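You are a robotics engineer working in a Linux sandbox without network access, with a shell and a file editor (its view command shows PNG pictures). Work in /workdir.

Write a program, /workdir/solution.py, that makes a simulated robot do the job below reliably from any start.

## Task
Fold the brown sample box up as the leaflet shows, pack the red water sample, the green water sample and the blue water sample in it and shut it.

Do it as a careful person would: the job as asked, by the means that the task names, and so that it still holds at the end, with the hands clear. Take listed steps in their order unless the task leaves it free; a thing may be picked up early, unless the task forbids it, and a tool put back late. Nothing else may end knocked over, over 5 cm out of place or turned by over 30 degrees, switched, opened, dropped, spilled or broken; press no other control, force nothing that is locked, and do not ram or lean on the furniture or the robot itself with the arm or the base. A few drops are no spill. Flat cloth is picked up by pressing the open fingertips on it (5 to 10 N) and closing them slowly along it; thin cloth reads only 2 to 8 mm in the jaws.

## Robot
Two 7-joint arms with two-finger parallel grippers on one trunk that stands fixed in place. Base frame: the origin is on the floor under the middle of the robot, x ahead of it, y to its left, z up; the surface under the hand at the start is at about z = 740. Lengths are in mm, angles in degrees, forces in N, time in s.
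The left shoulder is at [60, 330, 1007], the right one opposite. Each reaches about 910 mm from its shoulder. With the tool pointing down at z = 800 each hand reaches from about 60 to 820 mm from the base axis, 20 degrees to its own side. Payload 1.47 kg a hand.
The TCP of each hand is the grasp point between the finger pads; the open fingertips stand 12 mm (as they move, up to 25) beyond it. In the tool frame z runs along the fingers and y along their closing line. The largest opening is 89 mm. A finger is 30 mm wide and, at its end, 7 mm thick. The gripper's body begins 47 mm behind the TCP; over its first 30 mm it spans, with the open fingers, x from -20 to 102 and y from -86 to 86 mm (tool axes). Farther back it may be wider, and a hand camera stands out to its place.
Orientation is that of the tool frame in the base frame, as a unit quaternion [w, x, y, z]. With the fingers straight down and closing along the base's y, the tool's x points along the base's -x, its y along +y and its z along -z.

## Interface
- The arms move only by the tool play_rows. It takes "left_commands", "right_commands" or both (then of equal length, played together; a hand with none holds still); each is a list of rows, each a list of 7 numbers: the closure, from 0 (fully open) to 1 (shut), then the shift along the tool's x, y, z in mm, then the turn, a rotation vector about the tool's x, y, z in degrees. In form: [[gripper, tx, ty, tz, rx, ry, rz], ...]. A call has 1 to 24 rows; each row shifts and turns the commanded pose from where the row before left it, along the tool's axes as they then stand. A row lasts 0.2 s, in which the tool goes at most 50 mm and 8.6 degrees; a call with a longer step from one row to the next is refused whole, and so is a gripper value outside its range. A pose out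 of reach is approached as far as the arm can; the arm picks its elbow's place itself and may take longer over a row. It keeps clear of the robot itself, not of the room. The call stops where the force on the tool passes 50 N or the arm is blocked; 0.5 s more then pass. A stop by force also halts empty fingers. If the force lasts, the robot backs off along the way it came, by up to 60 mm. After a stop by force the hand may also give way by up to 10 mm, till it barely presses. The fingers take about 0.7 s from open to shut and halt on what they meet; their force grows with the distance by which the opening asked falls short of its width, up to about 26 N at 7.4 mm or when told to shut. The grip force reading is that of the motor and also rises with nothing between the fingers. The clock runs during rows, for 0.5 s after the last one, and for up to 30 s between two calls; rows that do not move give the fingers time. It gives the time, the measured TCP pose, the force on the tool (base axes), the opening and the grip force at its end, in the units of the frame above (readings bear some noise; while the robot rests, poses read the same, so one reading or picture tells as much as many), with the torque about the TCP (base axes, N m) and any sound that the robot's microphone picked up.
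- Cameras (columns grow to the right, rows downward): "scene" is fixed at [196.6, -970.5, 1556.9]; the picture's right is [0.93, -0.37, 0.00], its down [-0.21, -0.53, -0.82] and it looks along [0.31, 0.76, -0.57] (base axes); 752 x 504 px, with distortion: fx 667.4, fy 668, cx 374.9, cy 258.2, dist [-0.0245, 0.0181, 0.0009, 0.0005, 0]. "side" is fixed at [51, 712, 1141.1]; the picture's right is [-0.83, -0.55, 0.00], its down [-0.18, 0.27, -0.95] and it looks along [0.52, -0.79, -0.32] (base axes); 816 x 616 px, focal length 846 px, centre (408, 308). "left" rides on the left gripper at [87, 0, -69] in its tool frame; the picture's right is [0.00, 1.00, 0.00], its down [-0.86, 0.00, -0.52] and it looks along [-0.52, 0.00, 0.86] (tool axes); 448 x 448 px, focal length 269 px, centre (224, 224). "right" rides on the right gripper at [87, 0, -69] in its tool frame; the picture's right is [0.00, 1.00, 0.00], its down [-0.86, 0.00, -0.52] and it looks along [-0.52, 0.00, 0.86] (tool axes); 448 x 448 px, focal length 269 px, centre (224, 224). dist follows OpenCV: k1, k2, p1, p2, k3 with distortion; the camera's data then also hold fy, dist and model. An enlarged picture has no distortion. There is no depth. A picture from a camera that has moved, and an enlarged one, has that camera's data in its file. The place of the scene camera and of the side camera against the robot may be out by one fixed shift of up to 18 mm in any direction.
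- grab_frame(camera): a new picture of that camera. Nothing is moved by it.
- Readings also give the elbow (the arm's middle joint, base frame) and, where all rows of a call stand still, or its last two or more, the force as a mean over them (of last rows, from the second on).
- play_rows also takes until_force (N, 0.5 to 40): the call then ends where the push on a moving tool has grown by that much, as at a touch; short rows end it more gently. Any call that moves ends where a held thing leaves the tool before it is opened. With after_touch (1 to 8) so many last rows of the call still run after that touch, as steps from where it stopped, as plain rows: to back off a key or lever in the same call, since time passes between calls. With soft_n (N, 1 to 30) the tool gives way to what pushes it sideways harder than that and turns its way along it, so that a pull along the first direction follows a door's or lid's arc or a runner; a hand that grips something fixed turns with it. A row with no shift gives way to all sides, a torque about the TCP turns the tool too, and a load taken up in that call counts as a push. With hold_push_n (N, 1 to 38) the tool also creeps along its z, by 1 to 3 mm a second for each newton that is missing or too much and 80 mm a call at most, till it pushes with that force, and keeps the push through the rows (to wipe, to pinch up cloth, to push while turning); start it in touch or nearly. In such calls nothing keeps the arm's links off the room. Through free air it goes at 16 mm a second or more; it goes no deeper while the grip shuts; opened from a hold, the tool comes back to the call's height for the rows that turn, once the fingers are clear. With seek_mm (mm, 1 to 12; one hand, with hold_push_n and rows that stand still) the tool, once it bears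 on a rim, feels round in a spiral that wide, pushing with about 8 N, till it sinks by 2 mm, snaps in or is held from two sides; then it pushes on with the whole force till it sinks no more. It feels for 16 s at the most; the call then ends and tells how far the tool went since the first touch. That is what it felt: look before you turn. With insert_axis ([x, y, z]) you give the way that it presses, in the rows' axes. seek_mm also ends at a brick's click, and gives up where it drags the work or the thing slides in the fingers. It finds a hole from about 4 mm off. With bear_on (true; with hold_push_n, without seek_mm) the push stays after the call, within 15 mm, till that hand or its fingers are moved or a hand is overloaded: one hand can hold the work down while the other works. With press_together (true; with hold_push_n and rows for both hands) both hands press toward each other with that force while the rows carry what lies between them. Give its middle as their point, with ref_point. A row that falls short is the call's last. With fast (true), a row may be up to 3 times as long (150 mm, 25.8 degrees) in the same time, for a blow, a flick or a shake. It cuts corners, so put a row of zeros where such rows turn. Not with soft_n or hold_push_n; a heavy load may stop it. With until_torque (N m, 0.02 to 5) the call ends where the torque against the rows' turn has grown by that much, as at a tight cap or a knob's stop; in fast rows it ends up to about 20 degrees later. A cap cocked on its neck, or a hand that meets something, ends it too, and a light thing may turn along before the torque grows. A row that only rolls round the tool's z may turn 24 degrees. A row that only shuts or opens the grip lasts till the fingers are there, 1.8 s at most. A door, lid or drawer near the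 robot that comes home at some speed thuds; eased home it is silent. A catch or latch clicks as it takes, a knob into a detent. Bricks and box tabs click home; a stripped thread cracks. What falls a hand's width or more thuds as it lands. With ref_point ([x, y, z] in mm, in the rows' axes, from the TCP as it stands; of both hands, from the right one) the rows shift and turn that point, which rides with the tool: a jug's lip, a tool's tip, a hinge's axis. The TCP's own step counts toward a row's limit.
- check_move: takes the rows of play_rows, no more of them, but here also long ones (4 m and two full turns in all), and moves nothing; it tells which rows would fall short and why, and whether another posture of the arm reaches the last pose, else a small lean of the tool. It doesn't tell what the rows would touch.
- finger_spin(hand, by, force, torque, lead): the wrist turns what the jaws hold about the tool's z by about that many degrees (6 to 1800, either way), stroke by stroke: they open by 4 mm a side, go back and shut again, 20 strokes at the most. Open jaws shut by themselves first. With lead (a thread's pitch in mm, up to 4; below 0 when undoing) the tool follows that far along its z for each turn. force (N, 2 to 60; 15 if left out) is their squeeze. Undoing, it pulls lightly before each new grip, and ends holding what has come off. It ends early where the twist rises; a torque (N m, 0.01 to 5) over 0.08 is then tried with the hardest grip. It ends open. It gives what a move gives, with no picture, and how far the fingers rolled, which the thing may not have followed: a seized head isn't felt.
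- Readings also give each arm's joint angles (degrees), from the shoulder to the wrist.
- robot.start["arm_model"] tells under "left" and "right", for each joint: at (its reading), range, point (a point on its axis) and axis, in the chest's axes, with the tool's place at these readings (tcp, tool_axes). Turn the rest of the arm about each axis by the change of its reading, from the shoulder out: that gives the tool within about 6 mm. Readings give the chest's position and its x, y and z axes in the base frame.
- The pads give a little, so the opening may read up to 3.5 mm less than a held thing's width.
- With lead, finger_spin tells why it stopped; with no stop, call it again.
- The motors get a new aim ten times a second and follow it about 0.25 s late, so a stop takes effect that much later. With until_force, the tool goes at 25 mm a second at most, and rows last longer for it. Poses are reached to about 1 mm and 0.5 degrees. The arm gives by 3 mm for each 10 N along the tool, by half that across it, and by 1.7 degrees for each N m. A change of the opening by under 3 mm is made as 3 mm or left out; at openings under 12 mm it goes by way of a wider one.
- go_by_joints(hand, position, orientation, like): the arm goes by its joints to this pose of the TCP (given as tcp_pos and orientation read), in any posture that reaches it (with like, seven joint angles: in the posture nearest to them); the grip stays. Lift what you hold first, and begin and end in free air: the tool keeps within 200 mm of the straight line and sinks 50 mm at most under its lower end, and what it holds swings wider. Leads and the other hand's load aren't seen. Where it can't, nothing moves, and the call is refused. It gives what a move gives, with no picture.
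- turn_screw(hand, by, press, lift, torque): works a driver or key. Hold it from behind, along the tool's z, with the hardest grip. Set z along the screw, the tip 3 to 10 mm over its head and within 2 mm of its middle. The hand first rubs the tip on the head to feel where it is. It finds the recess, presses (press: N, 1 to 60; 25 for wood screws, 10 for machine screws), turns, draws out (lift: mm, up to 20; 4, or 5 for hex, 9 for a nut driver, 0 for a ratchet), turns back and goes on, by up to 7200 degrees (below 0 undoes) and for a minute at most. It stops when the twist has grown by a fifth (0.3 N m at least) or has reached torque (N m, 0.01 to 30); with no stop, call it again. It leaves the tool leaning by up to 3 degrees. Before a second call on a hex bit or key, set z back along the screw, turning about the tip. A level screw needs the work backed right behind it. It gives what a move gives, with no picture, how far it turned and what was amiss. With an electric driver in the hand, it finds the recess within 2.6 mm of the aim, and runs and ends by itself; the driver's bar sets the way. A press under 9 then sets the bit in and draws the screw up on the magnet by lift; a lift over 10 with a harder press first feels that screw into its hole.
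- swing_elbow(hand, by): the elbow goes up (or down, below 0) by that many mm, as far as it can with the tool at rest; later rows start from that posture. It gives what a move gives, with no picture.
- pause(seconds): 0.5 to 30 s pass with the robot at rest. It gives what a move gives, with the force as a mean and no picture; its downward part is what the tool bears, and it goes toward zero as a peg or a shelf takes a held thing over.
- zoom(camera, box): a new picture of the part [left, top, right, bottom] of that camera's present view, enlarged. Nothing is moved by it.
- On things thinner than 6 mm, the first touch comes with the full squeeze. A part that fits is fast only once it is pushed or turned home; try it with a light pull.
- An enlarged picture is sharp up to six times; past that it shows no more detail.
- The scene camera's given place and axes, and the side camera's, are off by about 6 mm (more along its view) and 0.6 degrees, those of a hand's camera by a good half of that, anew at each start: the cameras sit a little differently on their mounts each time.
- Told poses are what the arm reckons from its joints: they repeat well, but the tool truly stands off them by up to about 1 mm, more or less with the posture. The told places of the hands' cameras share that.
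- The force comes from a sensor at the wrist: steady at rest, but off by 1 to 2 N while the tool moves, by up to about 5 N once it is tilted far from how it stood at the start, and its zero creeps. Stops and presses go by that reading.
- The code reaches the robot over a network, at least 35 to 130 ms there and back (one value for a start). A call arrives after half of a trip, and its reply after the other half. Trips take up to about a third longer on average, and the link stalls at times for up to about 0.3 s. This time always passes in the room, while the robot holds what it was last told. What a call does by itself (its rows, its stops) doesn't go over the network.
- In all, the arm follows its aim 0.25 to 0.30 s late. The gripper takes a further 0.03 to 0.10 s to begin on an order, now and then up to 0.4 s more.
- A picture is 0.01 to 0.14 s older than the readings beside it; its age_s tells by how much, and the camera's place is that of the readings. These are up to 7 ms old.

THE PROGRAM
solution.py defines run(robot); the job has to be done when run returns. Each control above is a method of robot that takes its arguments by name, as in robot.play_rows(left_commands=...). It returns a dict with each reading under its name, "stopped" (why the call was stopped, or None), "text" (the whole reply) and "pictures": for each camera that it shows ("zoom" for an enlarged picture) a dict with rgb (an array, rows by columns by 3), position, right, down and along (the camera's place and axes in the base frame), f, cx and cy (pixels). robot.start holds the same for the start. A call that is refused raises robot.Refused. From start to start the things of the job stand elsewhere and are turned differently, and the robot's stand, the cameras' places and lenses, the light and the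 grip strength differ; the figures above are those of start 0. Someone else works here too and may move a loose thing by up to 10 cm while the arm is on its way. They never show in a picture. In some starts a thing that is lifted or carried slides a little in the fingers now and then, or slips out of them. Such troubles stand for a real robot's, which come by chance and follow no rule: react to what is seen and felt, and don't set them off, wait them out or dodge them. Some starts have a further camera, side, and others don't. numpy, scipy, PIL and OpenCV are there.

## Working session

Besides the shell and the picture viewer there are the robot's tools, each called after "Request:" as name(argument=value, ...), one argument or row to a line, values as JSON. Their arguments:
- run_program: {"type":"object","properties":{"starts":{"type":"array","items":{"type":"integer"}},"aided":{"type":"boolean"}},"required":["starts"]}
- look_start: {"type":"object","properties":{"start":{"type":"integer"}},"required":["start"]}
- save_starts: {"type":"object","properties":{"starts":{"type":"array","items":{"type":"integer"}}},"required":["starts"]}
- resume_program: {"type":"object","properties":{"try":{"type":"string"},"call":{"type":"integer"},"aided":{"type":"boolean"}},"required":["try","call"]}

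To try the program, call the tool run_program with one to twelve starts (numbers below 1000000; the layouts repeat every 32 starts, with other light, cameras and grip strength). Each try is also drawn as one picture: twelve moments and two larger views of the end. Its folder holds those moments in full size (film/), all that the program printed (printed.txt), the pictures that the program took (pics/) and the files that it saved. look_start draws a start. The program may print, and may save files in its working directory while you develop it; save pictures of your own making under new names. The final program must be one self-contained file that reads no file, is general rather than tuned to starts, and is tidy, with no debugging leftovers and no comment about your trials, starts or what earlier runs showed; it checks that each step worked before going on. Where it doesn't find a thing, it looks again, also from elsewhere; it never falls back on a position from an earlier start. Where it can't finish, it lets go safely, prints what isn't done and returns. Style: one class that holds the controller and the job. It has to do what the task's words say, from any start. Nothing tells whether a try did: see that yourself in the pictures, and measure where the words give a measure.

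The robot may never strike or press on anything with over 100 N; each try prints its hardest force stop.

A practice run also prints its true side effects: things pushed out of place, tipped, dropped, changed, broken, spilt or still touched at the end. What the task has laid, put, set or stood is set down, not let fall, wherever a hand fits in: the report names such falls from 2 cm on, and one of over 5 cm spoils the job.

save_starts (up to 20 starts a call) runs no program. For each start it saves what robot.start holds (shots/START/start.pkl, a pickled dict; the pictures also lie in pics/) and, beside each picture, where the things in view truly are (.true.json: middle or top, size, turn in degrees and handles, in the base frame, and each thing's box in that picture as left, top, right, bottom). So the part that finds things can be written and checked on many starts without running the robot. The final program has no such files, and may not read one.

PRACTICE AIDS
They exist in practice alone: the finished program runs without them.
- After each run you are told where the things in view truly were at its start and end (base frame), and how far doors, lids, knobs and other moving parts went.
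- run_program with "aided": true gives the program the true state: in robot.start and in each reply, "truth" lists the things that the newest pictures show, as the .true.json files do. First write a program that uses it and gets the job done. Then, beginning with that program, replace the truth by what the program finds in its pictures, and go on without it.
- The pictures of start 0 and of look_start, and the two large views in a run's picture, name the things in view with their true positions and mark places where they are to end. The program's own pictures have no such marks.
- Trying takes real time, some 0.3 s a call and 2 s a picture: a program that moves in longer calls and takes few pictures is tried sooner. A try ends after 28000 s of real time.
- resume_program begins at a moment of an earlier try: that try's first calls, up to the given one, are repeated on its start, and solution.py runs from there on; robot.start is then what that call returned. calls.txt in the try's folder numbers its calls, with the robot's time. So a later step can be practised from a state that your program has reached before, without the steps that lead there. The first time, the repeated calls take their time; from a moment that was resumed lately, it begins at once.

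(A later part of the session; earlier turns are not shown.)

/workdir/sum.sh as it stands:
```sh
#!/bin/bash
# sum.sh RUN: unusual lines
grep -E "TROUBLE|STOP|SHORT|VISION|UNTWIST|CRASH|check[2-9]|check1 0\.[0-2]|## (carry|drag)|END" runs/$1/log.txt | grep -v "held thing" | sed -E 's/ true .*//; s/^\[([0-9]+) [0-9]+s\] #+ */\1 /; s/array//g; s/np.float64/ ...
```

View /tmp/m.png

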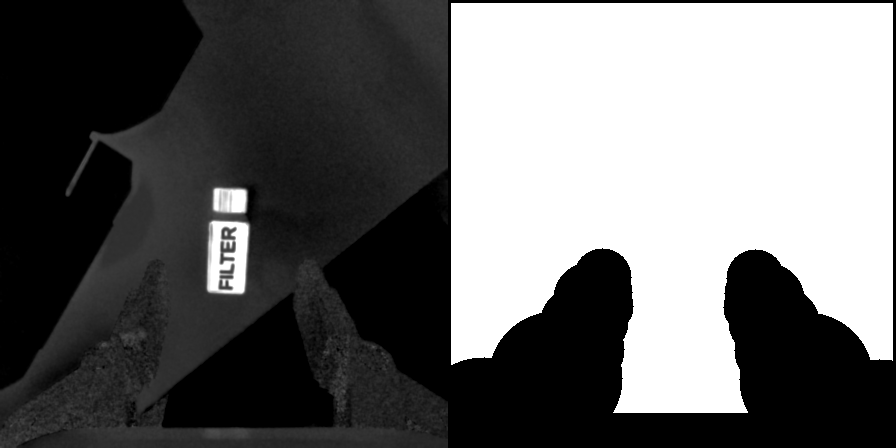

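```bash
cd /workdir; cat dev/sub.py; sed -n '/####.*wall top/,/####.*wing/p' runs/057_start45/log.txt | grep -v agreement | sed -E 's/\[ +/[/g; s/  +/ /g' | cut -c1-230 | head -70
```

```text
def sub(p,pairs):
    p='/workdir/'+p; s=open(p).read()
    for a,b in pairs:
        assert a in s,(p,a)
        s=s.replace(a,b)
    open(p,'w').write(s)
[215 400s] #### fold the wall top
[216 406s] 13 l tip [10.4 109.5 133.5] e [0. 0. 0.] F [-1.7 0.6 0. ] w 88.8 88.9 g 0.0
[216 406s] 11 r tip [-15. 32.4 224.3] e [0. 0. 0.] F [2.5 -0.4 0.4] w 88.9 88.9 g 0.1
[216 406s] ## STOP stopped in row 4 (left hand): the force on the tool passed its limit at 58 N (the readings are from after the stop) (han
[216 406s] ## TROUBLE stopped in row 4 (left hand): the force on the tool passed its limit at 58 N (the readings are from after the stop) (hand on the other arm); the commanded pose is now the measured one
[217 407s] 8 l tip [12.6 137.3 153.5] e [0. 0. 0.] F [-1.4 1.5 -0.9] w 88.8 88.9 g 0.3
[217 407s] 5 r tip [-9.3 52.3 246.3] e [0. 0. 0.] F [1.6 -1.7 0.8] w 88.8 88.9 g 0.1
[217 407s] ## STOP stopped in row 3 (left hand): the force on the tool passed its limit at 59 N (the readings are from after the stop) (han
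[220 411s] 12 l tip [64.2 120.5 168.8] e [0. 0. 0.] F [8.5 -10.5 0. ] w 88.8 88.9 g 0.1
[220 411s] 15 r tip [-18.4 67.7 257.7] e [0. 0. 0.] F [-9.8 8.6 3. ] w 87.2 88.9 g 3.8
[220 411s] ## STOP stopped in row 3 (right hand): the force on the tool passed its limit at 53 N (the readings are from after the stop) (ha
[223 419s] 4 l tip [91.9 -16.7 306.5] e [-20. 17.8 3.5] F [0.1 0.3 0.2] w 88.8 88.9 g 0.2
[223 419s] 3 r tip [-147.9 121.9 302.2] e [17.6 -4. -0.7] F [-0.4 0.3 0.2] w 88.8 88.9 g 0.2
[223 419s] elbows (array([158., 258., 1279.]), array([0., 0., 0.]), 2) (array([88., -322., 1303.]), array([0., 0., 0.]), 3)
[224 420s] 1 l tip [111.5 -33.2 302.8] e [0.2 0.9 -0.1] F [-0.2 0. -0.1] w 88.8 88.9 g 0.1
[224 420s] 1 r tip [-166.2 126. 303.7] e [-0.5 0.2 0.8] F [-0.3 0.2 0.2] w 88.8 88.9 g 0.1
[224 420s] elbows (array([147., 273., 1286.]), array([0., 0., 0.]), 3) (array([88., -324., 1303.]), array([0., 0., 0.]), 2)
[226 420s] ## check3 0.32 ['red', 'green', 'blue'] at [539.3 -62.5] -240.2 A=51 B=4 C=87 err [-0.5 -0.5] 0.1 true Ls=80 Rs=84 Lf=89 Rf=92 Lb=90 Rb=94 A=51 B=7 C=85
[227 430s] 8 l tip [44.7 -80.1 109.6] e [-0.3 1. -0.3] F [-0. -0.4 -0.3] w 88.8 88.9 g 0.0
[227 430s] 5 r tip [-0.5 49.9 89.7] e [-0.5 -0. -0.1] F [-0.7 0.3 0.3] w 0.0 0.0 g 17.3
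[229 430s] ## hover at [539.3 -62.5] -240.2 err [-0.5 -0.5] 0.1 true Ls=80 Rs=84 Lf=89 Rf=92 Lb=90 Rb=94 A=51 B=7 C=85
[230 432s] 3 r tip [-0.5 49. 6.6] e [-0.4 -1. -0. ] F [-0.3 0.3 0.6] w 0.0 0.0 g 16.3
[230 432s] ## pair 18 left 1 right 14
[231 434s] 5 r tip [-0.3 46.6 2.5] e [-0.3 -3.3 -4.1] F [-0.8 10.1 27.6] w 0.0 0.0 g 17.3
[232 435s] 1 l tip [45.1 -80.7 106.3] e [0.2 0.4 0.2] F [-0.5 0.1 -0.4] w 88.8 88.9 g 0.0
[233 437s] 4 l tip [45.5 -65.6 41.7] e [0.5 0.5 0.6] F [-0.4 0.1 -0.1] w 88.8 88.9 g 0.1
[234 440s] 14 l tip [45.8 -51.6 55.6] e [0.7 -0.8 -0.1] F [0.7 -3.3 -2.1] w 49.6 48.7 g 1.6
[235 442s] 3 l tip [44.7 -54.9 46.3] e [-0.1 -2.1 2.8] F [-0.5 -3.7 1.4] w 39.6 40.0 g 1.9
[236 443s] 3 l tip [43.6 -55.7 34.9] e [-1.2 -2. 5.9] F [0.3 -3.5 6.4] w 36.0 35.0 g 1.4
[237 444s] 3 l tip [43.4 -56.9 33.1] e [-1.6 1.2 14.3] F [7.9 3.8 21.5] w 30.4 21.5 g 19.2
[240 451s] 3 l tip [42.8 -64.2 21.4] e [-2. 2.7 5.8] F [1.7 2.4 7.2] w 15.2 2.0 g 15.4
[242 455s] 3 r tip [-0.6 51.7 56.9] e [-0.4 3.3 -8.2] F [-0.6 0.2 0.3] w 0.0 0.0 g 16.5
[243 456s] 3 r tip [-46.3 -63.7 67.6] e [1.1 -1.4 0.8] F [0.2 -0.2 0.8] w 0.0 0.0 g 16.4
[243 456s] elbows (array([216., 206., 1228.]), array([0., 0., 0.]), 27) (array([292., -301., 1192.]), array([0., 0., 0.]), 43)
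[244 457s] 1 r tip [-48. -62. 66.5] e [-0.5 0.7 -0.2] F [-0.3 0.4 0.2] w 0.0 0.0 g 16.7
[245 458s] 1 r tip [-48.3 -62.3 58.8] e [-0.8 0.2 0.5] F [-0.2 0.1 0.3] w 0.0 0.0 g 16.1
[246 460s] 7 r tip [-48.3 -62.4 50.2] e [0. 0. 0.] F [-0.4 0.8 1.8] w 0.0 0.0 g 17.0
[247 461s] 2 l tip [43.2 -66.7 19. ] e [-1.6 0.3 6.3] F [2.3 0.9 4.9] w 9.2 2.0 g 12.8
[247 461s] 2 r tip [-48.3 -62.6 49.7] e [0. -0.4 3. ] F [-0.4 1.7 4.5] w 0.0 0.0 g 17.2
[248 462s] 2 l tip [43. -66.8 19. ] e [-1.7 0.2 9.2] F [4.1 2.3 9.7] w 9.2 2.0 g 12.6
[248 462s] 2 r tip [-48.3 -62.7 49.4] e [-0. -1. 5.7] F [-0.4 1.1 7.3] w 0.0 0.0 g 16.5
[249 463s] 2 l tip [43. -67. 18.8] e [-1.7 -0.1 12. ] F [6.7 4. 14.6] w 9.2 2.0 g 13.0
[249 463s] 2 r tip [-48.6 -63.1 48.9] e [-0.3 -1.6 8.2] F [-0.7 1.3 11. ] w 0.0 0.0 g 16.3
[250 464s] 2 l tip [42.7 -67.3 18.8] e [-1.9 -0.4 14.8] F [7.9 4.1 17.8] w 9.2 2.0 g 13.5
[250 464s] 2 r tip [-49. -63.8 48.7] e [-0.6 -2.6 11. ] F [-0.6 3.1 15.7] w 0.0 0.0 g 16.7
[251 465s] 1 l tip [42.1 -67.5 17.8] e [-2.5 -0.5 15.7] F [7.9 3.8 18.6] w 9.2 2.0 g 12.7
[251 465s] 2 r tip [-49.1 -63.4 48.5] e [-0.8 -3.1 13.8] F [-0.7 2.7 17.7] w 0.0 0.0 g 16.1
[252 466s] 1 l tip [41.8 -67.6 15.6] e [-2.6 -0.7 15. ] F [5.9 2.9 17.4] w 9.6 2.0 g 13.8
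[252 466s] 2 r tip [-49. -63.2 46.8] e [-0.7 -3.6 15.1] F [-0.5 4.7 21.4] w 0.0 0.0 g 16.6
[252 466s] ## SOUND heard: click, click
[253 467s] 1 l tip [40.3 -67.4 19.3] e [-1.4 0.2 3.8] F [-0. -0.1 -0.4] w 23.6 24.0 g 0.1
[254 468s] 3 r tip [-47.7 -61.8 58.9] e [-0.3 0.5 0.5] F [-0.5 0.3 0.2] w 0.0 0.0 g 16.9
[255 469s] 2 l tip [41.1 -67.6 107.4] e [-0.6 -0. 3.7] F [-0.2 -0.2 -0.2] w 23.6 24.0 g 0.0
[256 470s] 1 r tip [-47.3 -59.8 54.4] e [0. 0.5 -0. ] F [-0.5 0.3 0.5] w 0.0 0.0 g 16.2
[256 470s] ## pair 18 left 1 right 14
[257 472s] 5 r tip [-47.5 -67.4 46.9] e [-0.1 -6.4 -7.5] F [0. 0.7 23.6] w 0.0 0.0 g 16.4
[258 473s] 2 r tip [-47.4 -60.9 48.4] e [0.2 5.9 -11.3] F [-0.8 -0.7 2.5] w 0.0 0.0 g 16.4
[259 474s] 2 r tip [-47. -61.2 78.7] e [0.5 5.6 -13. ] F [-0.3 0.3 0.1] w 0.0 0.0 g 16.3
[260 475s] 1 r tip [-47. -61.9 92.7] e [-0. -0.7 1.2] F [-0.2 0. 0.2] w 0.0 0.0 g 17.0
[261 478s] 5 l tip [177.8 34.5 302. ] e [0.2 -0.2 -0.8] F [-0. -0.1 0. ] w 88.4 88.9 g 0.1
[261 478s] 9 r tip [-152.3 222.3 304.1] e [-0.2 -1.4 1.2] F [-0.3 0.1 0.5] w 88.8 88.9 g 0.1
[261 478s] elbows (array([79., 331., 1304.]), array([0., 0., 0.]), 12) (array([-2., -318., 1298.]), array([0., 0., 0.]), 16)
[262 479s] 1 l tip [177.7 34.5 302. ] e [0.2 -0.2 -0.8] F [-0.1 -0.3 0. ] w 88.4 88.9 g 0.0
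[262 479s] 1 r tip [-152.2 222.9 302.9] e [-0.1 -0.7 0. ] F [-0.2 -0.1 0.1] w 88.8 88.9 g 0.0
[262 479s] elbows (array([79., 331., 1304.]), array([0., 0., 0.]), 11) (array([-4., -318., 1297.]), array([0., 0., 0.]), 17)
[264 479s] ## check1 0.35 ['green'] at [543.6 -59.7] -239.8 A=89 B=88 C=90 err [-0.4 0.5] 0.2 true Ls=89 Rs=89 Lf=90 Rf=90 Lb=90 Rb=94 A=89 B=80 C=99
[264 479s] #### fold the left wing
```

```bash
cd /workdir; grep -n -B22 '####.*wall top' runs/057_start45/log.txt | sed -E 's/\[ +/[/g; s/  +/ /g' | cut -c1-260 | tail -22; sed -n '210,224p' runs/057_start45/calls.txt | cut -c1-200
```

```text
283-[198 373s] 3 r tip [-0.3 -106.5 9.2] e [-0.2 0.2 0.4] F [-0.5 0.5 0.3] w 70.4 70.0 g 0.1
284-[199 374s] 1 r tip [-0.5 -106.6 9.6] e [-0.4 0.1 0.8] F [-0.5 0.3 0.6] w 70.4 70.0 g 0.1
285-[200 375s] 5 r tip [-0.6 -106.9 4.4] e [0. 0. 0.] F [-0.6 0.1 0.6] w 70.4 70.0 g 0.1
286-[201 378s] 10 r tip [-0.5 -82.3 7. ] e [-0.4 -3.9 2.6] F [-1. -6.8 0.4] w 72.0 70.0 g 3.2
287-[202 379s] 1 r tip [-0.8 -81.5 8.3] e [-0.7 -4.8 3.8] F [-0.4 -8.4 0.4] w 72.4 70.0 g 4.8
288-[203 381s] 9 r tip [-0.9 -63.2 41.2] e [-0.8 -3.1 2.4] F [-0.7 -4.6 2. ] w 72.0 70.0 g 2.8
289-[204 382s] 3 r tip [0.1 -93.4 44.7] e [0.1 -0.6 -0.1] F [-0.3 0.3 0.6] w 70.4 70.0 g 0.1
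290-[205 384s] 5 r tip [-0.4 -88.6 13.4] e [-0.4 -0.7 1. ] F [-0.3 0.2 0.5] w 70.4 70.0 g 0.0
291-[206 385s] 3 r tip [-0.4 -78.2 13.1] e [-0.5 -0.3 0.7] F [-0.5 0.3 0.4] w 70.4 70.0 g 0.1
292-[207 388s] 11 r tip [-0.2 -28.4 59.1] e [-0.2 -2.2 1.3] F [-0.5 -5.6 0.2] w 81.6 80.0 g 3.6
293-[209 395s] 5 r tip [0.2 -68.7 31. ] e [0.1 -0.9 -0.6] F [-0.7 0.4 0.5] w 76.4 76.0 g 0.1
294-[210 396s] 2 r tip [0.2 -83.7 56.7] e [0.2 -0.9 0.1] F [-0.6 0.1 0.6] w 76.4 76.0 g 0.1
295-[211 398s] 3 l tip [1.3 44.8 19.4] e [2.9 -0. -75.7] F [0.7 -0.4 0. ] w 0.0 0.0 g 16.9
296-[211 398s] 2 r tip [-0.7 -81.3 104.2] e [-0.7 1.6 -0.3] F [-0.1 0.3 0.6] w 76.4 76.0 g 0.1
297-[211 398s] ## SHORT left hand out of reach, approached as far as the arm can: row 2 (row 2: the arm would meet the other arm; short by 23.0 mm and 0.0 degrees)
298-[212 398s] 2 l tip [1.3 44.7 35.9] e [-0. -0.1 -38.1] F [0.3 -0.3 -0.3] w 0.0 0.0 g 16.7
299-[212 398s] ## SHORT left hand out of reach, approached as far as the arm can: row 1 (row 1: the arm would meet the other arm; short by 10.0 mm and 0.0 degrees)
300-[213 400s] 12 l tip [27.7 93.5 124.6] e [0. 0. 0.] F [2.2 0.5 -2.4] w 88.4 88.9 g 0.1
301-[213 400s] 7 r tip [-41.3 53.6 207.7] e [0. 0. 0.] F [1.8 4.8 -2.5] w 86.4 88.9 g 0.1
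302-[213 400s] ## STOP stopped in row 5 (right hand): the force on the tool passed its limit at 80 N (the readings are from after the stop) (ha
303-[215 400s] ## check1 0.29 ['red', 'green'] at [538.5 -64.8] -240.1 A=60 B=12 C=76 err [-1.1 -2.8] 0.2 true Ls=80 Rs=84 Lf=89 Rf=92 Lb=90 Rb=94 A=51 B=7 C=85
304:[215 400s] #### fold the wall top
210 395.7 s play_rows
211 397.6 s play_rows
212 398.4 s play_rows
213 400.4 s play_rows
214 400.5 s grab_frame
215 400.6 s grab_frame
216 405.7 s play_rows
217 406.9 s play_rows
218 407.0 s grab_frame
219 407.1 s grab_frame
220 411.2 s play_rows
221 411.3 s grab_frame
222 411.3 s grab_frame
223 419.0 s play_rows
224 420.1 s play_rows
```

```bash
cd /workdir; grep -n -B8 -A8 'STOP.*limit' runs/057_start52/log.txt | sed -E 's/\[ +/[/g; s/  +/ /g' | cut -c1-250 | head -40; grep -h "STOP" runs/05[57]_*/log.txt | grep -v "held thing" | sed -E 's/^\[[^]]*\] //; s/row [0-9]+/row/' | cut -c1-100 | sort | uniq -c
```

```text
183-[127 232s] 3 l tip [0.3 209.6 6.7] e [0.3 -0.4 0.2] F [0.6 0.4 0.2] w 79.6 80.0 g 0.1
184-[127 232s] ## pair 16 right 0 left 40
185-[128 234s] 5 l tip [2.5 209.2 2.2] e [2.7 -0.8 -6.1] F [-4.9 7.1 24.1] w 84.7 80.0 g 13.0
186-[129 235s] 2 r tip [-134.7 -80.4 18.4] e [-0.9 0.6 0.4] F [-0.5 0.5 0.2] w 0.0 0.0 g 16.8
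187-[130 240s] 22 r tip [-56.2 -34.1 18.4] e [-0.4 0.4 0.4] F [1.1 -0.3 0.5] w 0.0 0.0 g 16.5
188-[132 245s] 8 r tip [-71.5 -81.1 18.5] e [-0.6 0.7 0.5] F [-0.2 0.4 0.4] w 0.0 0.0 g 16.5
189-[133 246s] 3 l tip [5.8 210. 2.4] e [0. 0. 0.] F [-1.5 0.9 5.6] w 79.2 80.0 g 1.0
190-[133 246s] 2 r tip [-69. -81.1 36.8] e [0. 0. 0.] F [-0.5 0.1 0.9] w 0.0 0.0 g 17.0
191:[133 246s] ## STOP stopped in row 3 (left hand): the force on the tool passed its limit at 50 N (the readings are from after the stop); the
192-[134 248s] 2 l tip [6.2 210.5 69.9] e [0.4 0.5 -1.6] F [0.1 0.2 0.1] w 81.2 80.0 g 0.0
193-[134 248s] 1 r tip [-71.4 -81.4 67.6] e [-2.2 -0.2 -2.5] F [-0.7 0. 0. ] w 0.0 0.0 g 16.7
194-[135 250s] 5 l tip [-6.2 280.5 303.9] e [0.5 0.1 0.9] F [-0.1 0.7 0.5] w 88.9 88.9 g 0.0
195-[135 250s] 6 r tip [-17.8 -99.9 303.7] e [-0.7 -0.6 0.7] F [-0.4 0.3 0.1] w 88.9 88.9 g 0.1
196-[135 250s] elbows (array([113., 296., 1298.]), array([0., 0., 0.]), 1) (array([41., -330., 1304.]), array([0., 0., 0.]), 1)
197-[137 250s] ## check1 0.32 at [496.3 -213.5] 3.0 Lf=99 err [-0.4 -1.6] 0.1 true Ls=75 Rs=80 Lf=98 Rf=-13 Lb=96 Rb=88
198-[137 250s] #### fold the right front ear
199-[138 254s] 4 l tip [0.3 210.3 71.8] e [0.4 0.3 0.4] F [0.4 0.1 -0.2] w 80.1 80.0 g 0.0
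      1 ## STOP stopped in row (left hand): the force on the tool passed its limit at 50 N (the readings are
      1 ## STOP stopped in row (left hand): the force on the tool passed its limit at 58 N (the readings are
      1 ## STOP stopped in row (left hand): the force on the tool passed its limit at 59 N (the readings are
      1 ## STOP stopped in row (right hand): the force on the tool passed its limit at 50 N (the readings ar
      1 ## STOP stopped in row (right hand): the force on the tool passed its limit at 53 N (the readings ar
      1 ## STOP stopped in row (right hand): the force on the tool passed its limit at 80 N (the readings ar
```

```bash
cd /workdir; for r in 057_start36 057_start45; do echo == $r; sed -n '/####.*fold the lid/,$p' runs/$r/log.txt | grep -v -E "agreement|elbows" | sed -E 's/\[ +/[/g; s/  +/ /g' | cut -c1-200 | head -28; done
```

```text
== 057_start36
[557 969s] #### fold the lid
[558 974s] 6 l tip [0.7 198.1 227.8] e [0.8 0.2 -0.1] F [-1.7 -1. 0.1] w 84.7 85.0 g 0.1
[558 974s] 5 r tip [-0.2 -2.2 224.4] e [-0.1 0.1 0.2] F [0.1 0.1 0.3] w 0.0 0.0 g 13.8
[560 974s] ## hover at [626.9 -56. ] -329.9 err [0.2 0.1] -0.0 true Ls=90 Rs=89 Lf=90 Rf=90 Lb=87 Rb=90 A=90 B=78 C=101 D=48 L=23 Lw=90 Rw=95 F=53
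[561 976s] 6 r tip [0.3 -1.5 46.7] e [0.4 0.8 0.5] F [0.2 -0. 0.5] w 0.0 0.0 g 13.8
[561 976s] ## pair 7 left 1 right 0
[562 977s] 5 r tip [0.7 -1.8 38.8] e [0.7 0.4 -7.5] F [-5.4 0.1 14.6] w 0.0 0.0 g 14.6
[563 979s] 5 l tip [0.1 198.6 105.8] e [0.2 0.7 0.7] F [-1.4 -0.8 0.3] w 84.7 85.0 g 0.2
[564 982s] 14 l tip [-0.2 50.6 94.1] e [-0.2 -0.1 1. ] F [-1.3 -0.8 0.9] w 85.1 85.0 g 0.3
[565 985s] 8 r tip [-0.9 -128.3 81.9] e [-0.9 0.5 -3.7] F [0. 0. 0.4] w 0.0 0.0 g 14.3
[566 985s] 1 r tip [-0.6 -128.5 85.3] e [-0.7 0.2 -0.3] F [0.3 0.1 0.8] w 0.0 0.0 g 14.4
[567 987s] 6 l tip [0.6 30.8 53.2] e [0.6 0.2 1. ] F [-1.6 -0.7 2. ] w 85.1 85.0 g 0.9
[568 988s] 3 r tip [-0.5 -88. 84.8] e [-0.6 0.7 -0.8] F [0.3 -0.2 0.2] w 0.0 0.0 g 13.9
[569 991s] 12 r tip [-0.5 -63.5 63. ] e [-0.6 -1.6 -0.8] F [1.1 -3.5 0.3] w 0.0 0.0 g 15.1
[570 992s] 1 l tip [0.6 30.6 52.2] e [0.6 0.6 1.2] F [-2. 2.2 1.3] w 86.1 85.0 g 2.5
[570 992s] 1 r tip [-0.8 -64.3 58.2] e [-0.9 -1. -0.5] F [-0.5 -3. 1.4] w 0.0 0.0 g 15.0
[571 993s] 1 l tip [0.2 29.9 50.7] e [0.2 0.7 1.2] F [-1.6 1.3 1.1] w 85.7 85.0 g 1.3
[571 993s] 1 r tip [-1.1 -65.1 53.1] e [-1.1 -0.5 -0.6] F [0.6 -2.7 0.6] w 0.0 0.0 g 15.2
[572 994s] 1 l tip [0.1 29.1 48.9] e [0.1 0.7 0.8] F [-1.6 0.7 1.2] w 85.7 85.0 g 1.6
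[572 994s] 1 r tip [-1.1 -66.3 47.6] e [-1.2 -0.7 -0.9] F [1.1 -2.6 0.3] w 0.0 0.0 g 14.7
[573 995s] 4 r tip [-0.9 -80.1 50.8] e [-1. 0.4 -0.7] F [0.1 0. 0.1] w 0.0 0.0 g 14.3
[574 996s] 4 r tip [-0.4 -110.8 90.6] e [-0.5 -0.2 -0.9] F [0.3 -0.2 -0.1] w 0.0 0.0 g 14.4
[575 999s] 8 l tip [1.2 20.2 50.8] e [1.1 -4.8 13.2] F [-1.5 -3.5 14. ] w 87.6 85.0 g 1.8
[577 1006s] 10 l tip [0.3 35.4 107.8] e [0.3 0.1 1.3] F [-1.8 -0.7 0.8] w 85.1 85.0 g 0.3
[578 1007s] 3 l tip [0. 35.8 205.8] e [0. 0.5 -0.5] F [-1.2 -1. 0. ] w 85.1 85.0 g 0.1
[578 1007s] 3 r tip [-1.1 -110.4 201.1] e [-1.2 0.1 -1.1] F [0.5 0.1 -0.2] w 0.0 0.0 g 13.8
[579 1007s] 1 r tip [-0.4 -110.1 203. ] e [0.7 0.3 0.8] F [-0.1 -0.1 0.4] w 0.0 0.0 g 14.3
[580 1009s] 4 l tip [33.3 251.2 302.9] e [0.4 0.9 0. ] F [-1. -0.7 -0.4] w 88.7 88.9 g 0.0
== 057_start45
[425 760s] #### fold the lid
[426 764s] 5 l tip [0.6 -2. 223.9] e [0.6 0.3 0.3] F [-0.2 -0.5 -0.7] w 0.0 0.0 g 18.9
[426 764s] 6 r tip [-0.4 198. 227.1] e [-0.4 0.1 -0.2] F [-0.4 0. 0.9] w 84.8 85.0 g 0.1
[428 764s] ## hover at [558.7 -60.3] -210.5 err [-0.5 0.2] 0.3 true Ls=89 Rs=90 Lf=90 Rf=90 Lb=90 Rb=94 A=89 B=79 C=100 D=49 L=23 Lw=92 Rw=94 F=53
[429 766s] 6 l tip [0.1 -1.6 46.5] e [0.1 0.7 0.4] F [0. -0.7 -0.4] w 0.0 0.0 g 19.1
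[429 766s] ## pair 20 right 0 left 0
[430 768s] 5 l tip [-0.3 -1.4 42.8] e [-0.3 0.8 -3.4] F [5.4 -1.9 14.8] w 0.0 0.0 g 17.3
[431 770s] 5 r tip [0.2 197.4 105.4] e [0.1 -0.5 0.4] F [-0.5 0.1 0.2] w 84.8 85.0 g 0.0
[432 773s] 14 r tip [-0.1 49.9 93.4] e [-0.1 -0.8 0.4] F [-0.5 0.4 0.6] w 84.8 85.0 g 0.0
[433 775s] 9 l tip [0.6 -129.3 83.1] e [0.5 -0.5 -2.5] F [0.2 -0.3 -0.4] w 0.0 0.0 g 18.8
[434 776s] 1 l tip [0.1 -127.7 85.5] e [0. 1.1 -0.1] F [0.2 -0.3 -0.3] w 0.0 0.0 g 19.2
[435 778s] 6 r tip [-0.2 30.3 52.7] e [-0.2 -0.4 0.5] F [-0.1 0.5 2.2] w 85.2 85.0 g 0.8
[436 779s] 3 l tip [0.3 -88.1 84.8] e [0.3 0.7 -0.8] F [0.1 -0.5 -0.3] w 0.0 0.0 g 18.8
[437 782s] 12 l tip [0.5 -63.1 63.2] e [0.4 -1.1 -0.5] F [-0.2 -4.2 0.7] w 0.0 0.0 g 16.9
[438 783s] 1 r tip [-0.2 30.7 51.1] e [-0.3 0.7 0.1] F [0.3 3.5 0.6] w 86.0 85.0 g 2.2
[438 783s] 1 l tip [0.4 -64.3 58.5] e [0.3 -0.9 -0.2] F [0.6 -3.5 1. ] w 0.0 0.0 g 17.3
[439 784s] 1 r tip [-0.3 29.6 49.1] e [-0.3 0.4 -0.6] F [-0.4 3.7 0.6] w 86.0 85.0 g 2.2
[439 784s] 1 l tip [0.6 -65.4 52.6] e [0.5 -0.7 -1. ] F [-0.3 -3.3 0.7] w 0.0 0.0 g 17.0
[440 785s] 1 r tip [-0.4 28.6 47.8] e [-0.3 0.3 -0.2] F [-0.6 2.9 0.2] w 85.6 85.0 g 1.4
[440 785s] 1 l tip [0.5 -66.4 47.3] e [0.4 -0.6 -1.2] F [0.4 -2.6 0.4] w 0.0 0.0 g 16.6
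[441 786s] 4 l tip [0.8 -80.4 50.6] e [0.8 0.2 -0.9] F [-0.1 0. -0.2] w 0.0 0.0 g 18.3
[442 788s] 4 l tip [0.8 -110. 90.9] e [0.8 0.6 -0.6] F [0.2 -0.3 -0.1] w 0.0 0.0 g 18.5
[443 790s] 8 r tip [-0.4 24.7 37.6] e [-0.4 -0.4 1.1] F [0.1 0.3 2.9] w 85.2 85.0 g 0.6
[445 796s] 10 r tip [0.2 34.7 106.9] e [0.3 -0.6 0.6] F [-0.4 0.1 0.9] w 84.8 85.0 g 0.0
[446 797s] 3 l tip [0.3 -109.5 201.5] e [0.2 1.2 -0.1] F [0. -0.2 -0.3] w 0.0 0.0 g 18.9
[446 797s] 3 r tip [0.9 34.4 207.3] e [1. -0.8 1.7] F [-0.2 0.1 0.4] w 84.8 85.0 g 0.0
[447 799s] 3 l tip [127.2 -99.6 301.8] e [0.4 1.2 -1.1] F [0.2 -0.6 -0.7] w 88.8 88.9 g 0.0
[447 799s] 4 r tip [-67.1 226.8 301.4] e [-1.2 0.1 -1.5] F [-0.1 0.4 0.6] w 88.8 88.9 g 0.1
```

```bash
cd /workdir; cat dev/bot.py; OMP_NUM_THREADS=1 python3 dev/bot.py 057_start36 | tail -12; cat exp/watch.py; sed -n '/####.*fold the lid/,$p' runs/057_start36/log.txt | grep -E "check|TROUBLE|drag" | sed -E 's/\[ +/[/g; s/  +/ /g' | cut -c1-200; ls runs/057_start36/film
```

```text
import sys,pickle,numpy as np
for run in sys.argv[1:]:
    sh,st=pickle.load(open(f'/workdir/runs/{run}/dev.pkl','rb'))
    for s in sh:
        if s['hand']=='right' and s['place'] and len(s['state']['todo'])<=2 and len(s['state']['packed'])>=2:
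            c,y=s['place']; r=np.exp(-1j*np.radians(y)); o=[]
            for k in ('red','green','blue'):
                if k in s['fresh']:
                    t=s['truth'][k]; p=(complex(*t['centre'][:2])-complex(*c))*r; o.append(f"{k[0]} {p.real:.0f},{p.imag:.0f},{t['centre'][2]:.0f} {(t['yaw']-y)%360:.0f}")
            print(run,s['call'],s['tag'][:12],' | '.join(o))
057_start36 618 check back w r -47,2,757 271 | g 1,0,757 91 | b 47,3,757 90
057_start36 621 check back w r -47,2,757 271 | g 1,0,757 91 | b 47,3,757 90
057_start36 623 hover lid r -47,2,757 271 | g 1,0,757 91 | b 47,3,757 90
057_start36 632 check  r -42,4,757 277 | g 1,-1,757 91 | b 47,2,757 89
057_start36 636 hover lid r -42,4,757 277 | g 2,-1,757 91 | b 47,2,757 89
057_start36 660 check back w r -43,5,757 278 | g 4,-2,757 92 | b 46,2,757 90
057_start36 663 check back w r -43,5,757 278 | g 4,-2,757 92 | b 46,2,757 90
057_start36 668 check back w r -43,5,757 278 | g 4,-2,757 92 | b 46,2,757 90
057_start36 671 hover lid r -43,5,757 278 | g 4,-2,757 92 | b 46,2,757 90
057_start36 693 check back w r -43,5,757 277 | g 5,-2,757 91 | b 46,2,757 88
057_start36 696 check back w r -43,5,757 277 | g 5,-2,757 91 | b 46,2,757 88
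057_start36 700 check back w r -43,5,757 277 | g 5,-2,757 91 | b 46,2,757 88
Dev.watch, Dev.chunk, Dev.watched = ("A", "B", "C"), 99, ("inner wall",)
[590 1027s] ## check3 0.41 at [629.8 -58.6] -330.1 D=49 L=46 err [0.5 0.7] -0.3 true Ls=90 Rs=89 Lf=90 Rf=90 Lb=87 Rb=89 A=90 B=78 C=101 D=51 L=45 Lw=90 Rw=94 F=60
[621 1084s] ## check3 0.40 at [632.8 -61.8] -330.2 D=49 L=47 err [0.8 0.8] 0.1 true Ls=90 Rs=89 Lf=90 Rf=90 Lb=87 Rb=89 A=90 B=78 C=101 D=51 L=46 Lw=90 Rw=93 F=61
[621 1084s] ## drag [632.8 -61.8 -330.2] -> [620. -60. -330.] []
[632 1105s] ## check1 0.38 at [623.7 -59.2] -330.8 err [0.4 0.8] -0.8 true Ls=90 Rs=89 Lf=90 Rf=90 Lb=87 Rb=89 A=90 B=78 C=101 D=42 L=45 Lw=88 Rw=93 F=61
[668 1167s] ## check3 0.41 at [625.4 -61.3] -330.9 D=50 L=50 err [0.7 0.7] -0.2 true Ls=90 Rs=89 Lf=90 Rf=90 Lb=87 Rb=88 A=90 B=78 C=101 D=51 L=50 Lw=88 Rw=92 F=50
[700 1222s] ## check3 0.41 at [634.5 -75.6] -330.9 D=50 L=52 err [0.6 0.3] -0.4 true Ls=90 Rs=91 Lf=90 Rf=90 Lb=87 Rb=89 A=90 B=78 C=101 D=52 L=51 Lw=88 Rw=90 F=40
00_0s.png
01_45s.png
02_90s.png
03_153s.png
04_213s.png
05_305s.png
06_380s.png
07_534s.png
08_737s.png
09_907s.png
10_1065s.png
11_1234s.png
```

```bash
cd /workdir; for r in runs/057_* runs/055_*; do echo -n "$r: "; grep -E "## check" $r/log.txt | grep -o "true.*" | grep -oE "A=(8[5-9]|9[0-9]) B=[0-9]+ C=[0-9]+" | uniq | tr '\n' ';'; echo; done; for r in 057_start46 057_start48; do sed -n '/####.*wall top/,/####.*wing/p' runs/$r/log.txt | grep -B8 -A9 "click" | sed -E 's/\[ +/[/g; s/  +/ /g' | cut -c1-130; done
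```

```text
runs/057_start32: A=90 B=78 C=101;
runs/057_start36: A=89 B=79 C=100;A=90 B=78 C=100;A=90 B=78 C=101;
runs/057_start45: A=89 B=80 C=99;A=89 B=79 C=99;A=89 B=79 C=100;
runs/057_start46: A=89 B=88 C=91;A=89 B=88 C=92;A=89 B=87 C=92;
runs/057_start48: A=89 B=93 C=86;A=89 B=92 C=86;A=89 B=92 C=87;A=89 B=92 C=88;
runs/057_start49: A=89 B=80 C=99;A=89 B=79 C=100;
runs/057_start50: 
runs/057_start51: A=89 B=79 C=100;A=90 B=78 C=101;
runs/057_start52: A=90 B=78 C=101;A=90 B=77 C=102;
runs/057_start53: A=89 B=83 C=96;A=89 B=82 C=97;
runs/055_start1: A=89 B=79 C=100;A=90 B=78 C=101;
runs/055_start10: A=89 B=83 C=96;A=89 B=82 C=96;A=89 B=82 C=97;A=89 B=82 C=98;
runs/055_start12: A=89 B=80 C=99;A=89 B=79 C=100;A=90 B=78 C=100;
runs/055_start13: 
runs/055_start14: 
runs/055_start15: A=89 B=83 C=96;
runs/055_start4: 
runs/055_start7: A=89 B=85 C=94;
[228 410s] 2 r tip [-47.5 -65.3 49.7] e [-1. -5.5 19.7] F [-0.2 2.2 22.1] w 0.0 0.0 g 22.5
[229 411s] 1 l tip [42.4 -69.3 18.8] e [-2.3 -2.2 18.1] F [8.7 5.9 23.5] w 9.1 2.0 g 27.5
[229 411s] 2 r tip [-47.6 -65.5 49.5] e [-1.2 -6.3 22.5] F [-0.8 3.2 25.7] w 0.0 0.0 g 22.4
[230 412s] 1 l tip [42.1 -69.5 18.9] e [-2.6 -2.5 18.3] F [6.4 4.2 22.2] w 9.1 2.0 g 28.0
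[230 412s] 2 r tip [-47.8 -65.6 49.3] e [-1.3 -7.3 25.3] F [-0.1 4.5 29.6] w 0.0 0.0 g 22.3
[231 413s] 1 l tip [42. -69.6 18.7] e [-2.6 -2.5 18.7] F [5.9 4.1 21.7] w 9.1 2.0 g 28.1
[231 413s] 2 r tip [-47.7 -65.8 48.9] e [-1.3 -8.7 27.9] F [-0. 4.4 33.4] w 0.0 0.0 g 21.9
[232 414s] 1 l tip [41.1 -70.2 23. ] e [-0.8 -0.6 4.3] F [-0.2 0.3 1. ] w 24.3 24.0 g 0.1
[232 414s] ## SOUND heard: click, click
[233 415s] 4 r tip [-47.1 -62.9 58.4] e [0.3 0.4 0. ] F [0.4 0.1 -0.7] w 0.0 0.0 g 22.9
[234 416s] 2 l tip [41.4 -69.9 107.3] e [-0.5 -0.3 3.6] F [0. 0.4 0.7] w 24.3 24.0 g 0.0
[235 417s] 1 r tip [-47.2 -61.2 54.6] e [0.1 0.1 0.2] F [0.3 -0.2 -0.4] w 0.0 0.0 g 23.0
[235 417s] ## pair 18 left 1 right 14
[236 419s] 5 r tip [-47.4 -69.1 47. ] e [-0.1 -7.1 -7.4] F [1.2 0.4 22.8] w 0.0 0.0 g 22.3
[237 420s] 2 r tip [-47.3 -62.3 48.2] e [0.2 6.2 -12. ] F [0.1 0.4 2.2] w 0.0 0.0 g 22.5
[238 421s] 2 r tip [-47.1 -62.9 77.1] e [0.3 5.5 -13.9] F [0.5 0. -0.7] w 0.0 0.0 g 23.3
[239 422s] 1 r tip [-47.4 -62.7 90.4] e [-0.3 0.2 -0.5] F [0.1 0.4 -0.7] w 0.0 0.0 g 22.8
[240 425s] 5 l tip [168.9 26.9 303.3] e [-1.2 -0.1 0.4] F [-0.4 0.1 0.9] w 88.7 88.9 g 0.1
[198 340s] 2 l tip [-49. -58.7 52.9] e [0.5 0.9 10.9] F [-9. -1.5 26.1] w 0.0 0.0 g 17.8
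[198 340s] 1 r tip [46. -64.4 15.8] e [1.1 2.6 9.3] F [1.5 -8.5 21.8] w 9.1 2.0 g 23.2
[199 341s] 2 l tip [-48.9 -58.7 52.7] e [0.6 1.3 13.6] F [-12.5 -1.2 34.9] w 0.0 0.0 g 17.1
[199 341s] 1 r tip [46.1 -64.5 15.6] e [1.2 2.5 9.7] F [1.9 -7.8 20.5] w 9.1 2.0 g 23.2
[200 342s] 1 l tip [-48.8 -58.7 52.5] e [0.7 1.7 14.9] F [-13.5 -1.3 37.5] w 0.0 0.0 g 17.8
[200 342s] 1 r tip [46.2 -64.4 15.4] e [1.4 2.6 10.6] F [2.8 -7.8 21.9] w 9.1 2.0 g 22.7
[201 342s] 1 l tip [-48.9 -58.3 49.9] e [0.6 2.5 13. ] F [-11. 2.2 32.4] w 0.0 0.0 g 17.8
[201 342s] 1 r tip [46.5 -64.6 12.7] e [1.7 2.4 8.5] F [2.8 -6.2 17.8] w 9.4 2.0 g 22.9
[201 342s] ## SOUND heard: click, click
[202 344s] 1 r tip [47.5 -63.1 13.4] e [0.9 1.5 0.9] F [1. -1.2 1.3] w 23.4 24.0 g 0.1
[203 345s] 3 l tip [-50. -60.9 61.4] e [-0.5 -0.4 0.1] F [1.1 0.1 -0.3] w 0.0 0.0 g 17.8
[204 346s] 3 r tip [47.1 -63.3 104.8] e [0.4 1.3 1.4] F [1.1 -1. 1.8] w 23.4 24.0 g 0.1
[205 347s] 1 l tip [-48.7 -58.6 57.9] e [0.8 -0.1 0.6] F [0.8 -0.1 -0.1] w 0.0 0.0 g 17.6
[205 347s] ## pair 18 right 1 left 21
[206 349s] 5 l tip [-47.4 -57.7 49.9] e [1.8 0.8 -7.8] F [-8.6 -0.5 28.5] w 0.0 0.0 g 17.7
[207 350s] 2 l tip [-49. -58.4 57.9] e [-1.4 -0.7 -3.2] F [0.9 0.1 -0.2] w 0.0 0.0 g 17.8
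[208 351s] 2 l tip [-47.9 -58.8 95.3] e [-0.3 -1.1 -2.8] F [0.9 -0.1 -0.3] w 0.0 0.0 g 18.0
[209 352s] 1 l tip [-48. -58.4 98.2] e [-0.1 0.4 -0.1] F [0.9 0. -0.4] w 0.0 0.0 g 17.6
```

```bash
cd /workdir; for s in 36 32 49 48 51; do echo "== $s"; W=170 ./sum.sh 057_start$s | tr ';' '\n' | grep -v -E "carry|check[23]" | head -24; done
```

```text
== 36
51 drag [ 617.7 82. -141.2] -> [ 560. 60. -210.] ['red', 'green']
168 drag [ 566.1 60.8 -209.1] -> [ 560. 60. -210.] []
239 TROUBLE there is no table beside the edge of the card
244 UNTWIST [ 15.4 -2.4 -0.5 104.4 -0.3 77.8 104.8] [ 5.1 39.9 35.4 50.3 158.1 -95. -58.3] [ 15.4 -2.2 -0.5 104.2 -0.3 78. 104.6] [-16.4 -46.5 0. 145.4 0.2 81.1 73.7]
263 TROUBLE there is no table beside the edge of the card
343 UNTWIST [108.2 36.6 -72.6 134. -66.8 -21.8 95.6] [ 17.4 24.1 2.7 107. 4.5 53.1 136.3] [-16.8 -46.5 0.3 145.5 0.4 80.9 -46.1] [ 17.4 24.1 2.7 107.1 4.6 53.1 136.3]
346 UNTWIST [-80.7 -23.3 132.7 142.9 7.8 -14.7 22.2] [ 17.3 24.1 2.6 106.8 4.6 53.3 136.6] [-17.1 -46.5 0.7 145.3 0.4 81.2 -46.2] [ 17.3 24.1 2.6 106.8 4.6 53.3 136.6]
373 UNTWIST [-53.6 -19.9 68.5 107.6 19. 80.3 100.3] [ 11.2 -12.6 0.2 115.3 -0.1 77.4 101.7] [-16.2 -46.5 -0.1 145.4 0. 81.3 73.9] [ 11.2 -12.6 0.2 115.3 -0.1 77.4 101.7]
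376 drag [ 576. 67.5 -209.5] -> [ 620. -60. -330.] []
442 UNTWIST [-36.3 0.8 49.1 101.4 -0.6 78.1 102.7] [ 15.2 4.3 5.6 96.7 -0.4 78.9 111. ] [-16.2 -46.5 -0.1 145.4 0. 81. 73.8] [ 15.3 4.5 5.6 96.5 -0.5 79. 111.1]
581 UNTWIST [ 71.7 4.7 -56.2 98.7 3.9 78.5 105. ] [ 19.1 1.7 -3.9 99.8 -0.1 78.7 105.1] [-16.4 -46.4 0. 145.3 0. 81.2 73.6] [ 19.1 1.7 -3.9 99.8 -0.1 78.7 105. ]
621 drag [ 632.8 -61.8 -330.2] -> [ 620. -60. -330.] []
657 UNTWIST [ 62.8 4.4 -45.9 98.3 3.6 78.5 106. ] [ 71. 2. -57.7 100.6 1.6 78.3 103.1] [ 62.8 4.5 -45.9 98.3 3.6 78.5 106. ] [-16. -46.5 -0.3 145.3 -0.1 81.1 73.6]
665 UNTWIST [ 56.8 27.4 -51.9 75.7 21.6 86.7 26.9] [ 5.2 16.9 12.1 80.9 -3.4 82.6 37.3] [-15.8 -46.6 -0.4 145.5 -0.2 81.1 3.9] [ 5.1 16.8 12.1 81.1 -3.4 82.5 37.3]
704 END ['lid']

== 32
2 UNTWIST [ 51.2 -5. -33.1 103.9 -2.5 80.2 -141.5] [ 70.6 -12.8 -55. 106.5 -10.6 80.9 -142. ] [ 51.2 -5. -33.1 103.8 -2.5 80.2 -141.5] [ -18. -46.7 1.2 146.2 1. 80.4 -141
35 drag [576.2 -10.3 74.7] -> [470. -30. 30.] []
203 SHORT left hand : row 7 (row 7: joint 5, 7 at its end 
 short by 6.0 mm and 6.0 degrees)
205 UNTWIST [ 87.7 29.9 -39.8 112.3 176.3 -5.9 173.9] [21.8 46.8 8.3 78.3 -6.4 75.2 2.6] [-17.6 -46.6 1.1 146.1 0.7 80.5 -84.9] [21.7 46.9 8.3 78.2 -6.4 75.2 2.6]
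208 UNTWIST [-61.1 -57.3 120.4 123.4 52.4 -0.8 20.9] [21.7 46.8 8.3 78.2 -6.4 75.3 2.6] [-15.6 -46.9 -0.5 146.3 -0.3 80.4 -26.8] [21.8 46.9 8.3 78.2 -6.4 75.3 2.6]
226 UNTWIST [-41.3 -34.9 44.9 123.1 24.3 83.6 85.1] [ 23. -18.3 1.9 121.2 0.7 77. 114.8] [-16.4 -46.8 0.1 146.3 0.1 80.4 73.8] [ 23.1 -18.3 1.9 121.1 0.7 77.1 114.6]
268 UNTWIST [ 138.7 32.6 -136.3 122.5 22.3 82.7 84.8] [ 50.5 -16.6 -20.7 118.1 -5.7 77.5 121.8] [-16.5 -46.6 0.1 146. 0.2 80.5 73.7] [ 50.5 -16.6 -20.7 118.1 -5.7 77.4 12
333 UNTWIST [ -1.6 0.5 15. 138.2 -0.2 41.1 2.2] [ 39.1 -62. -34.3 144. -29.9 92.5 109.6] [ -1.7 0.4 15.1 138.5 -0.1 40.8 2.3] [-16.3 -46.4 0.1 145.9 0. 80.6 73.5]
458 UNTWIST [ 84.5 -26.2 -51.9 116.5 -20.6 80.8 128.5] [ 19.7 -14.8 0.3 117.9 0. 76.9 110. ] [-16.1 -46.5 0.1 145.9 -0.1 80.6 73.5] [ 19.7 -14.8 0.4 117.9 0. 76.8 110. ]
462 END []

== 49
2 UNTWIST [ 35. -4.2 -17.7 103.7 -1.3 80.4 -142.5] [ 96.6 -30.1 -68.8 105. -28.1 87.2 -127.8] [ 34.9 -4.2 -17.7 103.7 -1.3 80.4 -142.6] [ -18.1 -46.8 1.4 146.1 1. 80.4 -1
35 drag [473.3 -43.1 98. ] -> [470. -30. 150.] ['red']
203 SHORT right hand : row 8 (row 8: joint 5, 7 at its end 
 short by 14.0 mm and 13.0 degrees)
204 SHORT right hand : row 3 (row 3: the arm would meet the other arm
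 short by 13.0 mm and 0.0 degrees)
205 UNTWIST [ 41.4 56.2 -15.6 62.5 13.4 82.6 -3. ] [ 90.7 24.2 -46.5 122.6 175. -1.1 175.9] [ 41.4 56.2 -15.5 62.5 13.4 82.7 -3. ] [-17.4 -46.4 0.7 146. 0.6 80.5 -79.1]
223 UNTWIST [ 68.7 -11.7 -29. 113.2 -6. 77.1 131.9] [-53.7 -39.5 41.8 126.7 25.9 85.2 68.8] [ 68.7 -11.4 -29.1 112.9 -5.9 77.3 131.5] [-16.2 -46.7 -0.2 146. 0. 80.5 73.9]
228 UNTWIST [ 104.5 -27. -60.1 113. -23.4 81.9 -109.2] [ 31.2 -25.6 -26.8 124.3 -11.6 79.1 -151. ] [ -17.9 -46.6 1.3 146.1 0.8 80.4 -141.1] [ 31.1 -25.6 -26.8 124.3 -11.6
268 UNTWIST [ 27.5 -10.7 9.1 113.8 1.7 76.9 126.6] [ 132.8 37.3 -142.7 127.6 21.8 83.9 71.4] [ 27.6 -10.5 9.1 113.6 1.7 77. 126.3] [-16.2 -46.5 0. 146. -0.2 80.5 73.7]
333 UNTWIST [ 18.5 -15. 17.9 117.4 4.9 76.7 124.5] [-53.8 -45.8 39.1 129.9 27. 89. 65.3] [ 18.5 -14.9 18. 117.4 4.9 76.7 124.5] [-16.2 -46.8 -0.1 146.2 0. 80.4 73.9]
436 check1 0.33 at [482.2 -17.6] 152.6 err [-3.6 -6.5] -0.4 VISION-OFF
437 hover at [482.2 -17.6] 152.6 err [-3.4 -6.3] -0.1 VISION-OFF
457 UNTWIST [ 22.5 -11.7 6.2 115. 1.4 76.7 118.1] [ 125.8 36.6 -131.2 121.6 26.9 84.9 75.6] [ 22.5 -11.7 6.2 115. 1.4 76.7 118.1] [-16.4 -46.5 0.1 146. 0.1 80.5 73.8]
461 END []

== 48
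2 UNTWIST [ 34.6 -4.2 -17.5 103.7 -1.2 80.2 -142.7] [ 75.6 -14.8 -58.8 106.5 -12.6 81.2 -140.3] [ 34.6 -4.2 -17.4 103.8 -1.3 80.2 -142.7] [ -18.1 -46.6 1.2 146.1 1. 80.4 
36 drag [427.7 35.8 -78.1] -> [380. 30. -60.] []
284 drag [412.7 24.3 -57.8] -> [380. 30. -60.] []
362 SHORT right hand : row 16 (row 16: joint 6, 7 at its end 
 short by 3.0 mm and 6.0 degrees)
363 UNTWIST [ -3.9 -19.3 10.9 121.7 3.8 77.3 96. ] [ -91.5 -60.4 69.7 98.3 -113.2 -94.7 175.6] [ -3.9 -19.2 10.9 121.6 3.8 77.4 95.8] [-15.8 -46.4 -0.3 145.9 -0.3 80.6 -2
365 UNTWIST [ -3.7 -19.2 10.9 121.3 3.8 77.7 95.4] [-32.9 -16.5 55.2 111.4 14.1 78.4 108.2] [ -3.8 -19.2 10.9 121.3 3.8 77.6 95.4] [-16.5 -46.6 0.2 145.9 0.1 80.5 73.5]
397 END []

== 51
2 UNTWIST [ 23.4 -4.2 -6.7 103.9 -0.5 80.1 -142.9] [ 93.4 -26.5 -68.2 105.3 -24.5 85.4 -130.5] [ 23.5 -4.2 -6.6 103.9 -0.5 80.2 -142.9] [ -18.2 -46.8 1.2 146.2 1.1 80.5 -
54 drag [ 518.7 -34.6 -156.5] -> [ 470. 0. -180.] ['red']
299 drag [503.7 -24.1 178.8] -> [470. 0. 180.] []
311 SHORT left hand : row 9 (row 9: the arm would meet the other arm
 short by 24.0 mm and 13.0 degrees)
312 SHORT left hand : row 1 (row 1: the arm would meet the other arm
 short by 29.0 mm and 15.0 degrees)
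313 SHORT left hand : row 1 (row 1: the arm would meet the other arm
 short by 29.0 mm and 15.0 degrees)
313 TROUBLE a hand does not get to its place
319 UNTWIST [ 46.4 -3.8 -16. 106.6 -0.9 77. -129.6] [ 90.4 -58.6 -58.3 114.5 -47.5 100.6 -121.9] [ 46.4 -3.8 -15.9 106.6 -0.9 77. -129.3] [ -18.1 -46.5 1.4 146. 0.9 80.5 
326 drag [469.2 0.2 180.6] -> [440. -30. 180.] []
345 UNTWIST [ 27.1 47.1 49. 88.4 -45.4 62.3 -1. ] [-10.3 39.7 27.5 89.5 -5.8 93.3 19.1] [ -16.7 -46.8 0.3 146.2 0.2 80.4 -106.2] [-10.2 39.7 27.5 89.5 -5.8 93.3 19.1]
348 TROUBLE a hand does not get to its place
360 drag [439.8 -30. 180.1] -> [470. 0. 150.] []
488 UNTWIST [-11.1 -18.3 41.6 115.9 12. 78.3 116.2] [ 29. -31.1 -18.1 129.7 -9.2 80.1 104.8] [-16.3 -46.9 -0.3 146.1 0.1 80.5 73.3] [ 29. -31.1 -18.1 129.7 -9.2 80.1 104.
515 UNTWIST [ 10.6 -15.4 14.2 117.8 3.7 77.2 113.5] [ 134.5 33.8 -133.3 121.7 24. 83.6 82.9] [ 10.6 -15.5 14.2 118. 3.7 77.2 113.5] [-16.5 -46.6 0. 146.1 0.1 80.5 73.5]
519 END []
```

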